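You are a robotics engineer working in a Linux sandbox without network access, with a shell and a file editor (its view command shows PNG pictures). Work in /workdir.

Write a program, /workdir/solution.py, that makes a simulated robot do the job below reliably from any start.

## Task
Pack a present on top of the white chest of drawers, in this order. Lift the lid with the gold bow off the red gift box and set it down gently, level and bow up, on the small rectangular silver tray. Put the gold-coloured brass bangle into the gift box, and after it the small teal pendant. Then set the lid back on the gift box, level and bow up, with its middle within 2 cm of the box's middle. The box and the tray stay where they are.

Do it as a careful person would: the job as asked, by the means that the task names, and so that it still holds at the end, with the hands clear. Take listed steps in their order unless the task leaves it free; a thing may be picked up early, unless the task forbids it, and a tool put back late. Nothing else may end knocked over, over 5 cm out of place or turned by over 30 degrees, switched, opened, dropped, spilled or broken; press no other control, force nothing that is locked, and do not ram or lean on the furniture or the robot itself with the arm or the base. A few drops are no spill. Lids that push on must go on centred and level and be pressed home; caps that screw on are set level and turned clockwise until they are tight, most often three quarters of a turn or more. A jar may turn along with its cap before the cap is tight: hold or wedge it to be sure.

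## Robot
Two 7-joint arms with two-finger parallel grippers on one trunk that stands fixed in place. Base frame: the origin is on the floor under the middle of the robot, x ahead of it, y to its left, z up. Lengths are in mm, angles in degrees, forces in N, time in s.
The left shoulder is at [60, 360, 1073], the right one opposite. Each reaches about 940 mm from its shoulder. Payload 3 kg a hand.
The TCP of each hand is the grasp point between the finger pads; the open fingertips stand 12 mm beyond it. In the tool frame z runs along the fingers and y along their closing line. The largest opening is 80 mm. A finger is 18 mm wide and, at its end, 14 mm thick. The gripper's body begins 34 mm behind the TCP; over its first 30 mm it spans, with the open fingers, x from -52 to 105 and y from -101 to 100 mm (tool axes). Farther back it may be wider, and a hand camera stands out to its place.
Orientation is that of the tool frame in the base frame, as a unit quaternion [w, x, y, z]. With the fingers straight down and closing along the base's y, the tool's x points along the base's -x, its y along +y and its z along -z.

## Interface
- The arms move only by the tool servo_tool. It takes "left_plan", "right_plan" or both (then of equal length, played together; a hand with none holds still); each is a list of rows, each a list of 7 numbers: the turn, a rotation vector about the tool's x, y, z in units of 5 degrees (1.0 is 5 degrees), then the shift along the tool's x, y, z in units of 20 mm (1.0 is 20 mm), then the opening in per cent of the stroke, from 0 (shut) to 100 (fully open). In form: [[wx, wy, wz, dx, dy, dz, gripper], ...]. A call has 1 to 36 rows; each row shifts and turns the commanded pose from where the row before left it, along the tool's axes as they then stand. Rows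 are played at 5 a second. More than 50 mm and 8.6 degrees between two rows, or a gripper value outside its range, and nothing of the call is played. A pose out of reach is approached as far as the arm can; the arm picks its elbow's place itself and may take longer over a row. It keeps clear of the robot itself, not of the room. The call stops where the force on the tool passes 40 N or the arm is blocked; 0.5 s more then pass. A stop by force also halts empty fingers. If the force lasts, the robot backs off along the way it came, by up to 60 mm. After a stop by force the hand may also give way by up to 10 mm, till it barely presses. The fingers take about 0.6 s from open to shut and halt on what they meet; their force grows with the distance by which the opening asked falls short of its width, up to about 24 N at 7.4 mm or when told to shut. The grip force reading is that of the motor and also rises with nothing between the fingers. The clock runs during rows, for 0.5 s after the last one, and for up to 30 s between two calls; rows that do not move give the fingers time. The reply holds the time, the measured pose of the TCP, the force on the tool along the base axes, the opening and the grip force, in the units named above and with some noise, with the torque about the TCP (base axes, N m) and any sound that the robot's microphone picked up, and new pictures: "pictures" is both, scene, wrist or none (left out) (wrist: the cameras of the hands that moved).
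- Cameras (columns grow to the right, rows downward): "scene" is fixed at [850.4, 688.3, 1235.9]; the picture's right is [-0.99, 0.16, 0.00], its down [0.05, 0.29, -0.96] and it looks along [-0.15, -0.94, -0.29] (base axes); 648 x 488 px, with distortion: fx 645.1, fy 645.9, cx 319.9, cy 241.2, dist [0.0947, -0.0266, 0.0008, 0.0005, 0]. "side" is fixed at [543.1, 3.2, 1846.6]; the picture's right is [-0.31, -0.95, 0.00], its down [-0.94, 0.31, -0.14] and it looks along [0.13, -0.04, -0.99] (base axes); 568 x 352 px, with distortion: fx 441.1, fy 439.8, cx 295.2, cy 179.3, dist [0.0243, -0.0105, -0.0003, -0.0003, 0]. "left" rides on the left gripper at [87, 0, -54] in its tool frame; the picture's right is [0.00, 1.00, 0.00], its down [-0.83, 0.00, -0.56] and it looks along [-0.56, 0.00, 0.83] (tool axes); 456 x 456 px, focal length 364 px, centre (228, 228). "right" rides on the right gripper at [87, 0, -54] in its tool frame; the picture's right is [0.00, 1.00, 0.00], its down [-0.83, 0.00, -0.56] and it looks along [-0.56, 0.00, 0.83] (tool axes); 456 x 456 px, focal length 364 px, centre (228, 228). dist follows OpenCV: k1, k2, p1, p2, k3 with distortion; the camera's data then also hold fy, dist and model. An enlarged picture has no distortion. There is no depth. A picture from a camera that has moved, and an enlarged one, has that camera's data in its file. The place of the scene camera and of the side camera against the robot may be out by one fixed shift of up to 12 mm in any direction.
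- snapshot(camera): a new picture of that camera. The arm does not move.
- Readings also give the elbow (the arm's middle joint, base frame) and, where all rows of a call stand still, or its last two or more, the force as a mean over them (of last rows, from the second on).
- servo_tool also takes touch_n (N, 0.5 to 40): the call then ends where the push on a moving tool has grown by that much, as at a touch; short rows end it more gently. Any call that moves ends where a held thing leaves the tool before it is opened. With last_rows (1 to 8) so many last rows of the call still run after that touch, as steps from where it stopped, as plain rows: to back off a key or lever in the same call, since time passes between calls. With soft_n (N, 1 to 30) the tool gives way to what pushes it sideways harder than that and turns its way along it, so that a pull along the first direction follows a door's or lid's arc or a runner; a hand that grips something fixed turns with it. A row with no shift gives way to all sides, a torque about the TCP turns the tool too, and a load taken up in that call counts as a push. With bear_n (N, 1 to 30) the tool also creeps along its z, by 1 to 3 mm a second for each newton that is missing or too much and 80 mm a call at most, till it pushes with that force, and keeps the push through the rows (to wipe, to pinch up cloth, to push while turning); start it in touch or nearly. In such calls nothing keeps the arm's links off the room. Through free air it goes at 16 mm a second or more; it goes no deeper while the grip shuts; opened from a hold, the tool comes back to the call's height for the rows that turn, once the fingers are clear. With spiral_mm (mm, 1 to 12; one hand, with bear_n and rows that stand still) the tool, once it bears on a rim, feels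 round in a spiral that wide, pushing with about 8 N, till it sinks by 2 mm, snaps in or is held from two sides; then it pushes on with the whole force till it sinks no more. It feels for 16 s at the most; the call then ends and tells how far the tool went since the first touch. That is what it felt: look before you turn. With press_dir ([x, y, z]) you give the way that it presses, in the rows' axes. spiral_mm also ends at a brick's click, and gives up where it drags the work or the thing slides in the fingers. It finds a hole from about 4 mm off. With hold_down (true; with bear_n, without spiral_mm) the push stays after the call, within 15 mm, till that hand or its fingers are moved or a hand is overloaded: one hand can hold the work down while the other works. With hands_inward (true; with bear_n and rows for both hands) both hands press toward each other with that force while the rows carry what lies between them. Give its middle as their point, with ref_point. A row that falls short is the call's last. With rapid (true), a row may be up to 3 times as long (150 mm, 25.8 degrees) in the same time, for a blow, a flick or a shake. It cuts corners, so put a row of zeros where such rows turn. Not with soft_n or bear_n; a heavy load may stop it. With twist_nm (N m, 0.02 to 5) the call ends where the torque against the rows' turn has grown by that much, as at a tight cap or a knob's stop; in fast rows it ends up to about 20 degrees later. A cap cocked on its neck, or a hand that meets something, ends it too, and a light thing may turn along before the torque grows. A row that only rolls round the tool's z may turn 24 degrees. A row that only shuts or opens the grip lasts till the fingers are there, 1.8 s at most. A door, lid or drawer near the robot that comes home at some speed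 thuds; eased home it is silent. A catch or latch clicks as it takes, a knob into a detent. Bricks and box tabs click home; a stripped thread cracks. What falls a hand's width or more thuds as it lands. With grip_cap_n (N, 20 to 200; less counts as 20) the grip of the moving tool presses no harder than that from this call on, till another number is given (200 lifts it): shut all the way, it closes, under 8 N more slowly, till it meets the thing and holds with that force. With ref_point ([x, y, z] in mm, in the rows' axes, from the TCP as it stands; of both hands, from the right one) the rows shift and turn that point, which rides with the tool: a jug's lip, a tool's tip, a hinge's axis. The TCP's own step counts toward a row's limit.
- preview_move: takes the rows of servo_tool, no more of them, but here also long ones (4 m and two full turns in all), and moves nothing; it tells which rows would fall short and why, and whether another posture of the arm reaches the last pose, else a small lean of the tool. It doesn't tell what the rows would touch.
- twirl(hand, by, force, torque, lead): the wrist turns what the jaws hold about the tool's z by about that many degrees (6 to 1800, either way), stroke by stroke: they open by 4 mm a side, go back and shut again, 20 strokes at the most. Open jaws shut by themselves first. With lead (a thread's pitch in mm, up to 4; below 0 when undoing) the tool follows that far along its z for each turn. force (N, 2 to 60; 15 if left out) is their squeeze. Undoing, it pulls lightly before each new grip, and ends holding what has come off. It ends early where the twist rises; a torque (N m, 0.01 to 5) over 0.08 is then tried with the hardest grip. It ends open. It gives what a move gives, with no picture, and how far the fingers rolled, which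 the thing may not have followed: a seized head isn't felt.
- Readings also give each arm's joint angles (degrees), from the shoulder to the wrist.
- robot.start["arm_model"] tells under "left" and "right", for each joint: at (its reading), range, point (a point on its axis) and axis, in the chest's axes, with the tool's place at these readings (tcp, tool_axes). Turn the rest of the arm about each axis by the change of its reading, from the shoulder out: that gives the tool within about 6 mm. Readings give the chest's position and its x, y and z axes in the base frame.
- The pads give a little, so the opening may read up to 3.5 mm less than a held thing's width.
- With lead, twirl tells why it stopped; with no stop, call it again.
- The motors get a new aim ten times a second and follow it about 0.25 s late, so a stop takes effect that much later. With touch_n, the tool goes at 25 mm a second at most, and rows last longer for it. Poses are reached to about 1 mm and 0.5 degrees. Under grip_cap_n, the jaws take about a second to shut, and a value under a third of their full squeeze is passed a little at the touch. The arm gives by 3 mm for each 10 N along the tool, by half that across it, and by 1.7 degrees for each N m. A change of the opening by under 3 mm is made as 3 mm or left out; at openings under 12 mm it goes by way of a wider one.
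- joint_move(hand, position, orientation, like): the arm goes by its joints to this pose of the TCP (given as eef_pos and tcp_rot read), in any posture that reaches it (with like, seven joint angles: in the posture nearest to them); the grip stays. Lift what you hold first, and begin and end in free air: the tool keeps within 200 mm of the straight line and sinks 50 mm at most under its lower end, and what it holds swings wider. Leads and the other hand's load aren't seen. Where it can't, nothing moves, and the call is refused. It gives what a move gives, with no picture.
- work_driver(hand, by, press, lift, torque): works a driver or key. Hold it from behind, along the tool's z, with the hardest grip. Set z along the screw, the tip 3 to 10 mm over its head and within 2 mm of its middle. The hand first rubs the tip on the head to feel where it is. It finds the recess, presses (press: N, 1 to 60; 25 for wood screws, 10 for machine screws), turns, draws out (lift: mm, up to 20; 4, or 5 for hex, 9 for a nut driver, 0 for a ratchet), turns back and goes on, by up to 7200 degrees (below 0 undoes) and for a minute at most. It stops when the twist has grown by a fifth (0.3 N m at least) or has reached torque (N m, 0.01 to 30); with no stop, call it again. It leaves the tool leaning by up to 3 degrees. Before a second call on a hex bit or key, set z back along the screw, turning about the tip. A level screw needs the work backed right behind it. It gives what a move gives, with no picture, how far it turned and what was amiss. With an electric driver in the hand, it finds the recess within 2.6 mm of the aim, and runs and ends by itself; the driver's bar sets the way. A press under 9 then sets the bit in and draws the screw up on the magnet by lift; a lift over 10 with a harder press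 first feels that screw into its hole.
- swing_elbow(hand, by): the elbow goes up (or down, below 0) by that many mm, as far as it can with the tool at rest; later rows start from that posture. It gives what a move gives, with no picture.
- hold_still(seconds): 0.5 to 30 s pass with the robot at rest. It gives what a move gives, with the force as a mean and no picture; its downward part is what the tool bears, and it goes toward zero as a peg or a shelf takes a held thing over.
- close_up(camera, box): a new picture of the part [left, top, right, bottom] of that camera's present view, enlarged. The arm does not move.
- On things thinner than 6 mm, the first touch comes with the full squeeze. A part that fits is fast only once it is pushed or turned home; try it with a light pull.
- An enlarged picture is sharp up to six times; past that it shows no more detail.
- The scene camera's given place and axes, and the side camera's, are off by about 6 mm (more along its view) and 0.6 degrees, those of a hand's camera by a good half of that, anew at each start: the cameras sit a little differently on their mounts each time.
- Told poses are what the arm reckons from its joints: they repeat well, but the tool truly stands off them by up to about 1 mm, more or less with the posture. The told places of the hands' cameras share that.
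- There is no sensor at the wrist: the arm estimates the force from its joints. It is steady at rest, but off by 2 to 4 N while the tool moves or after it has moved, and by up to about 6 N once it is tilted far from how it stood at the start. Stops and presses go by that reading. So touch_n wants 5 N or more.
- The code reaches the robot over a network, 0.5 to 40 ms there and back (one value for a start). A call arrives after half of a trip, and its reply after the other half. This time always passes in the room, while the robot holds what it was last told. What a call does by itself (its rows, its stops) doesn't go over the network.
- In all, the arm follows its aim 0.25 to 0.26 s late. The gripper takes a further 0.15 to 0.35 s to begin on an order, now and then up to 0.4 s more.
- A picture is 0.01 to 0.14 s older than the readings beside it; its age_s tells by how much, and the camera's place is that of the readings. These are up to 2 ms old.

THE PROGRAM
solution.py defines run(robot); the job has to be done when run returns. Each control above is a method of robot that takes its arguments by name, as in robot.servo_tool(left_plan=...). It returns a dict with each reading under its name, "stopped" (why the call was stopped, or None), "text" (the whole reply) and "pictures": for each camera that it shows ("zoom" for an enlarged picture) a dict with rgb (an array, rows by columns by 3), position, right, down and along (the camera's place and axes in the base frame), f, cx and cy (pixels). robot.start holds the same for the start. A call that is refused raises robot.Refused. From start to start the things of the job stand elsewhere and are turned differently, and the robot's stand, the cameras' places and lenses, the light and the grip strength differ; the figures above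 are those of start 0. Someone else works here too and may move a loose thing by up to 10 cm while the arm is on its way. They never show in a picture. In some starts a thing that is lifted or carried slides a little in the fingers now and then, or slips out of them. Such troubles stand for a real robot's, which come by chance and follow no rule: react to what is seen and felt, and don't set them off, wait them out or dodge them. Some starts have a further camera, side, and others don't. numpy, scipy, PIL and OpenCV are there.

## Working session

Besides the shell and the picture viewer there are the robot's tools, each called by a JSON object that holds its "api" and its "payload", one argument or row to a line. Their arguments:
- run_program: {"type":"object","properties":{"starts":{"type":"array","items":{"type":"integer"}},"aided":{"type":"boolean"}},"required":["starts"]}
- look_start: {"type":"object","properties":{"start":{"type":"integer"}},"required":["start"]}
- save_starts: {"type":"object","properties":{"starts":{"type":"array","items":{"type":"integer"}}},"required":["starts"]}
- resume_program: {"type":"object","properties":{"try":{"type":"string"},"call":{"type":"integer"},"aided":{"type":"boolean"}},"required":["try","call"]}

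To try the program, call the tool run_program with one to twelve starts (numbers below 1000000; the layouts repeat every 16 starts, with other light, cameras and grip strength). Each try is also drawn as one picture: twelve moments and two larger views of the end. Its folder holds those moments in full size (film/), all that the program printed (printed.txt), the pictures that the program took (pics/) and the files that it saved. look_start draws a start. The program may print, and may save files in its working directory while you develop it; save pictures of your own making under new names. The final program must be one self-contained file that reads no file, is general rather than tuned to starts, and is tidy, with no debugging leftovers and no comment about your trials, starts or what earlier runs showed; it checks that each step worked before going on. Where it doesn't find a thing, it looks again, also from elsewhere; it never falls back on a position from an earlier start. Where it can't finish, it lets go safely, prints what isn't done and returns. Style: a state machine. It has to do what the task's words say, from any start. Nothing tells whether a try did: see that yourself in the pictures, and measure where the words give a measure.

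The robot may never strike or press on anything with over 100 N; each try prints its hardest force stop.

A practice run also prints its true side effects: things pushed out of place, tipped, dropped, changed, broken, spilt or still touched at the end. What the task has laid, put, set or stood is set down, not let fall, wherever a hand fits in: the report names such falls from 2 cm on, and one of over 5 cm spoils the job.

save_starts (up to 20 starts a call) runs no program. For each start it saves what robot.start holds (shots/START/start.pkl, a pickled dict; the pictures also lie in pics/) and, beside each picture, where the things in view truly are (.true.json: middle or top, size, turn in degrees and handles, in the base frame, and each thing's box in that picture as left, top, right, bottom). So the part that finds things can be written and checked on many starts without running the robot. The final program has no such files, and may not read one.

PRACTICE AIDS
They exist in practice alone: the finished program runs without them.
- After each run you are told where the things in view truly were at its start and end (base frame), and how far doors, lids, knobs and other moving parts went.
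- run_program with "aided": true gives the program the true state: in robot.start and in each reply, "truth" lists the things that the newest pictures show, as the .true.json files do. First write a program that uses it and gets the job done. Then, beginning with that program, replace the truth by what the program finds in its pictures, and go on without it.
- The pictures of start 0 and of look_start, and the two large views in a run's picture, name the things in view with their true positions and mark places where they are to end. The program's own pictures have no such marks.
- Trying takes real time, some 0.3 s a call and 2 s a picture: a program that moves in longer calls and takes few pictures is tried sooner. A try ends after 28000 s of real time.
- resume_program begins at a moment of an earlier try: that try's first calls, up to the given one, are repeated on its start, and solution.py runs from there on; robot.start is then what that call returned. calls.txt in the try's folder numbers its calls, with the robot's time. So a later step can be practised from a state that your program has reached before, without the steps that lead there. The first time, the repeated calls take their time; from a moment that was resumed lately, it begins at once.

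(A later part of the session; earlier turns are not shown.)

View /workdir/runs/023_start115/film.png

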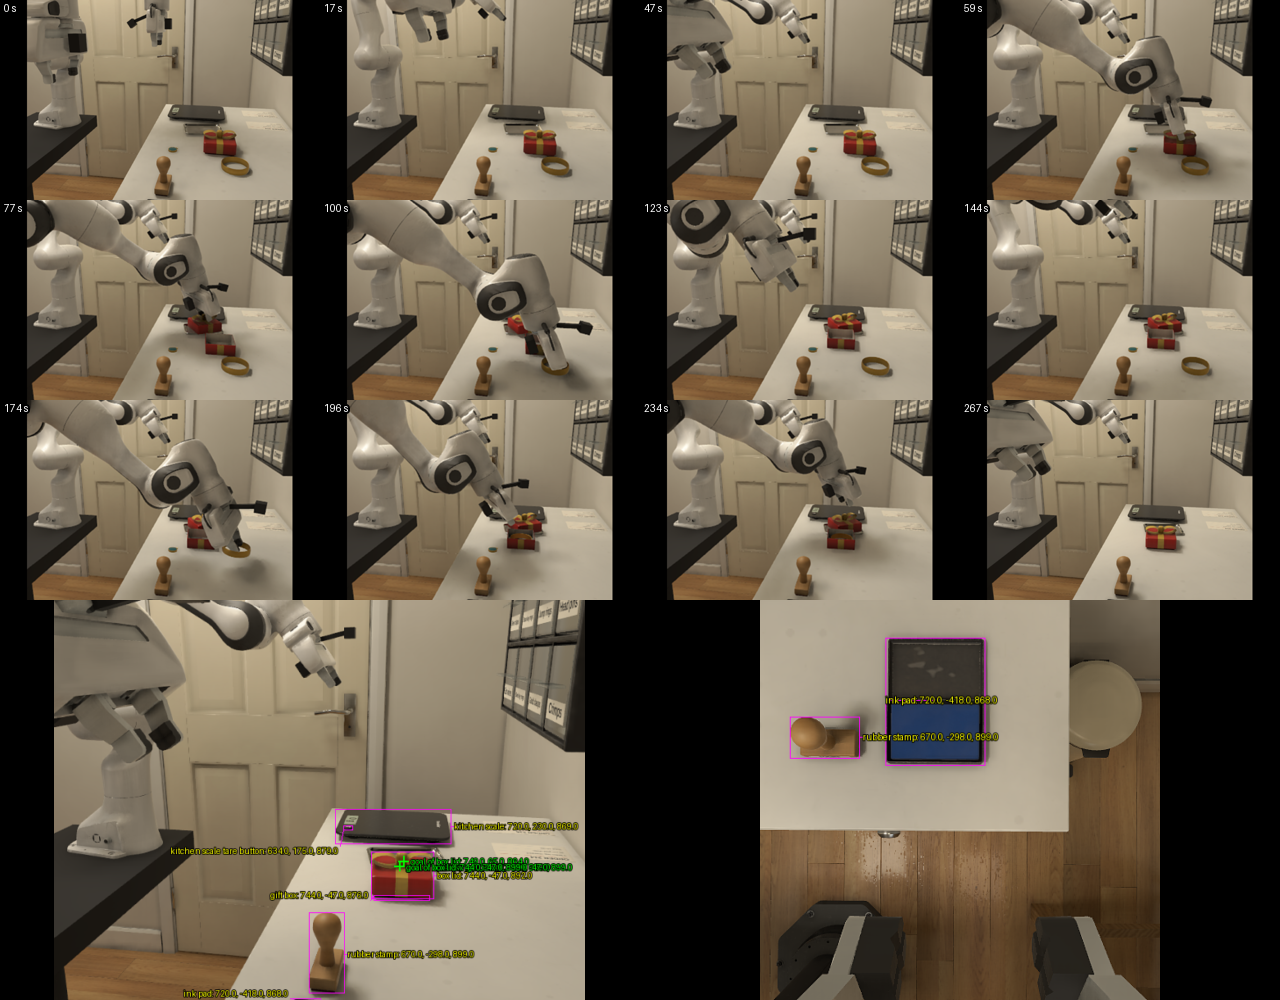

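```bash
cd /workdir && awk '/STATE check 0/{f=1} /STATE carry 1/{if(f) exit} f' runs/023_start115/trace.txt | grep -E "^      #|STATE" | cut -c1-90; for s in 113 114; do echo == $s; grep -E "Lost|left the tool|locate (pendant|lid)|STATE (search|grasp)" runs/023_start$s/trace.txt | cut -c1-100; done
```

```text
STATE check 0
      #41 r t=79 n=1 [752.7, 63.1, 957.9] op 38.4 F[2, 0, -1] q[28, 46, 5, 73, -5, 42, -17
      #42 r t=80 n=2 [713.1, 40.8, 957.9] op 38.4 F[3, 0, -1] q[27, 36, 6, 89, -6, 35, -17
      #43 r t=80 n=1 [713.2, 40.7, 957.6] op 38.4 F[3, 0, -2] q[27, 36, 6, 89, -6, 35, -17
STATE choose 0
STATE approach 1
      #44 r t=84 n=2 [713.2, 40.7, 957.6] op 12.4 F[3, 0, -1] q[27, 36, 6, 89, -6, 35, -17
      #45 r t=87 n=7 [792.6, -187.7, 958.5] op 12.4 F[2, 2, 1] q[14, 34, -1, 93, -2, 33, -
      #46 r t=87 n=1 [792.7, -189.4, 934.6] op 12.4 F[4, 0, 1] q[16, 36, -3, 94, -2, 30, -
      #47 r t=88 n=1 [792.2, -189.1, 934.5] op 12.4 F[4, -1, 0] q[16, 36, -3, 94, -2, 30, 
      #48 r t=89 n=2 [833.9, -181.8, 933.6] op 12.4 F[0, 1, -1] q[15, 44, -2, 81, -2, 36, 
      #49 r t=90 n=1 [834.5, -182.6, 899.9] op 12.4 F[3, 1, 0] q[14, 46, -1, 81, -2, 33, -
      #50 r t=91 n=1 [834.4, -182.4, 899.8] op 12.4 F[3, 1, 0] q[14, 46, -1, 81, -2, 33, -
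STATE grasp 1
      #51 r t=91 n=1 [834.3, -181.5, 900.0] op 12.4 F[3, 1, -1] q[14, 46, -1, 81, -2, 33, 
      #52 r t=95 n=14 [833.6, -181.7, 879.5] op 12.4 F[0, 1, 1] q[14, 48, -2, 81, -2, 31, 
      #53 r t=100 n=2 [833.7, -181.7, 879.3] op 32.9 F[1, 1, 1] q[14, 48, -2, 80, -2, 32, 
      #54 r t=102 n=3 [833.7, -181.9, 898.9] op 32.9 F[2, -1, -2] q[14, 46, -1, 81, -3, 33
      #55 r t=102 n=1 [833.7, -181.8, 898.9] op 32.9 F[2, -1, -2] q[14, 46, -1, 81, -3, 33
== 113
    locate lid -> [910.6, -73.8, 860.0] yaw 0.1 tilt 0.0   nfit 2 [908.3, -73.6, 865.0] yaw 0.0 tilt
    locate pendant -> [622.2, -217.6, 860.0] yaw -105.6 tilt 0.0   nfit 2 [621.7, -219.2, 855.5] yaw
    locate lid -> [908.2, -74.4, 866.0] yaw 0.1 tilt 0.0   nfit 2 [908.2, -74.4, 866.0] yaw 0.1 tilt
    locate lid -> [908.7, -74.8, 866.0] yaw 0.2 tilt 0.0   nfit 2 [908.6, -74.8, 866.2] yaw 0.2 tilt
STATE grasp 0
    locate lid -> [646.4, 71.7, 869.0] yaw 14.1 tilt 0.0   nfit 2 [646.3, 71.7, 869.4] yaw 14.1 tilt
STATE grasp 1
    locate pendant -> [621.8, -219.7, 860.0] yaw -108.5 tilt 0.0   nfit 2 [621.8, -219.7, 861.2] yaw
    locate pendant -> [622.0, -220.5, 860.0] yaw -109.1 tilt 0.0   nfit 2 [622.3, -221.0, 862.3] yaw
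STATE grasp 2
      #95 r t=187 n=15 [746.3, -144.5, 923.2] op 0.0 F[-1, 1, -1] q[40, 34, -23, 105, -33, 23, -104]
PRINT Setback: stopped in row 9 (right hand): the held thing left the tool; the commanded pose is no
PRINT Lost the pendant
STATE search 2
    locate pendant -> [725.6, -153.9, 860.0] yaw -77.2 tilt 0.0   nfit 4 [725.6, -154.0, 859.6] yaw 
    locate pendant -> [725.5, -155.0, 860.0] yaw -80.2 tilt 0.0   nfit 2 [725.5, -155.0, 861.0] yaw 
    locate pendant -> [725.4, -155.4, 860.0] yaw -80.9 tilt 0.0   nfit 2 [725.9, -155.8, 862.6] yaw 
STATE grasp 2
      #116 r t=218 n=2 [725.2, -154.3, 923.9] op 0.0 F[0, 1, -1] q[43, 33, -24, 103, -34, 37, -87] S
PRINT Setback: stopped in row 2 (right hand): the held thing left the tool; the commanded pose is no
PRINT Lost the pendant
STATE search 2
    locate pendant -> [727.2, -150.9, 860.0] yaw -87.0 tilt 0.0   nfit 2 [727.2, -150.9, 859.7] yaw 
    locate pendant -> [727.2, -151.9, 860.0] yaw -88.9 tilt 0.0   nfit 2 [727.2, -151.8, 861.1] yaw 
    locate pendant -> [727.5, -152.6, 860.0] yaw -89.5 tilt 0.0   nfit 2 [727.9, -153.1, 862.7] yaw 
STATE grasp 2
    locate pendant -> [909.6, -74.4, 864.0] yaw -29.3 tilt 0.0   nfit 2 [909.6, -74.3, 864.7] yaw -2
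    locate pendant -> [909.6, -74.4, 864.0] yaw -29.4 tilt 0.0   nfit 2 [909.6, -74.3, 864.4] yaw -2
    locate lid -> [646.6, 71.4, 869.0] yaw 14.0 tilt 0.0   nfit 2 [646.6, 71.4, 869.7] yaw 14.0 tilt
    locate lid -> [647.0, 71.8, 869.0] yaw 14.1 tilt 0.0   nfit 2 [647.3, 71.6, 868.7] yaw 14.0 tilt
STATE grasp 3
    locate pendant -> [909.0, -74.5, 864.0] yaw -28.2 tilt 0.0   nfit 2 [908.0, -74.5, 867.0] yaw -3
    locate lid -> [907.6, -75.5, 866.0] yaw 0.1 tilt 0.0   nfit 2 [907.6, -75.5, 866.0] yaw 0.1 tilt
== 114
    locate lid -> [836.9, -25.5, 869.1] yaw -0.2 tilt 1.4   nfit 2 [836.9, -25.5, 869.1] yaw -0.2 ti
    locate pendant -> [653.5, -178.4, 860.0] yaw 79.2 tilt 0.0   nfit 2 [653.4, -177.9, 861.3] yaw -
    locate lid -> [837.2, -24.4, 866.0] yaw 0.0 tilt 0.0   nfit 2 [837.3, -24.4, 865.4] yaw 0.0 tilt
    locate lid -> [837.2, -24.5, 866.0] yaw -0.1 tilt 0.0   nfit 2 [837.2, -24.6, 865.0] yaw -0.0 ti
STATE grasp 0
    locate lid -> [686.3, 115.9, 869.0] yaw 36.1 tilt 0.0   nfit 2 [686.3, 116.0, 868.4] yaw 36.1 ti
STATE grasp 1
    locate pendant -> [652.4, -179.1, 860.0] yaw 78.9 tilt 0.0   nfit 2 [652.4, -179.2, 860.3] yaw 7
    locate pendant -> [653.0, -179.2, 860.0] yaw 76.0 tilt 0.0   nfit 2 [653.2, -179.7, 861.5] yaw 7
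STATE grasp 2
      #85 r t=143 n=13 [715.1, -106.1, 923.0] op 0.0 F[-1, 0, 1] q[31, 31, -8, 104, -37, 34, -98] ST
PRINT Setback: stopped in row 7 (right hand): the held thing left the tool; the commanded pose is no
PRINT Lost the pendant
STATE search 2
    locate pendant -> [718.6, -114.9, 860.0] yaw 178.0 tilt 0.0   nfit 4 [718.6, -114.9, 859.9] yaw 
    locate pendant -> [718.8, -115.9, 860.0] yaw 179.3 tilt 0.0   nfit 4 [718.8, -115.9, 859.8] yaw 
    locate pendant -> [718.8, -116.6, 860.0] yaw 177.1 tilt 0.0   nfit 4 [718.8, -116.6, 859.3] yaw 
STATE grasp 2
    locate pendant -> [840.0, -23.3, 864.0] yaw -152.8 tilt 0.0   nfit 4 [839.6, -23.0, 860.3] yaw -
    locate pendant -> [840.0, -23.3, 864.0] yaw -152.8 tilt 0.0   nfit 4 [839.6, -23.0, 860.3] yaw -
    locate lid -> [685.9, 116.1, 869.0] yaw 36.2 tilt 0.0   nfit 2 [685.9, 116.2, 868.6] yaw 36.2 ti
    locate lid -> [686.2, 115.9, 869.0] yaw 36.3 tilt 0.0   nfit 2 [685.8, 116.0, 867.9] yaw 35.8 ti
STATE grasp 3
      #129 r t=205 n=3 [683.5, 114.6, 938.4] op 0.0 F[0, 0, -2] q[16, 42, 24, 91, -31, 22, -164] STO
PRINT Setback: stopped in row 3 (right hand): the held thing left the tool; the commanded pose is no
PRINT Lost the lid
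STATE search 3
    locate lid -> [690.3, 119.9, 869.0] yaw 33.1 tilt 0.0   nfit 2 [690.2, 119.9, 868.7] yaw 33.1 ti
    locate lid -> [690.3, 119.8, 869.0] yaw 33.0 tilt 0.0   nfit 2 [690.2, 119.9, 868.5] yaw 33.0 ti
    locate lid -> [689.8, 119.9, 869.0] yaw 32.8 tilt 0.0   nfit 2 [690.2, 119.0, 868.8] yaw 33.2 ti
STATE grasp 3
    locate pendant -> [841.2, -24.7, 864.0] yaw -149.4 tilt 0.0   nfit 4 [842.8, -25.1, 860.3] yaw 1
    locate lid -> [691.1, 118.2, 869.0] yaw 32.8 tilt 0.0   nfit 2 [690.5, 118.3, 871.2] yaw 32.9 ti
    locate lid -> [689.7, 120.4, 869.0] yaw 33.0 tilt 0.0   nfit 2 [689.6, 120.4, 868.8] yaw 33.0 ti
    locate lid -> [689.9, 120.2, 869.0] yaw 33.2 tilt 0.0   nfit 2 [689.8, 120.0, 868.6] yaw 33.1 ti
STATE grasp 3
    locate pendant -> [839.8, -23.4, 864.0] yaw -153.3 tilt 0.0   nfit 4 [841.2, -23.1, 859.9] yaw 0
    locate lid -> [839.0, -24.3, 866.0] yaw 0.6 tilt 0.0   nfit 2 [839.0, -24.3, 865.3] yaw 0.6 tilt
```

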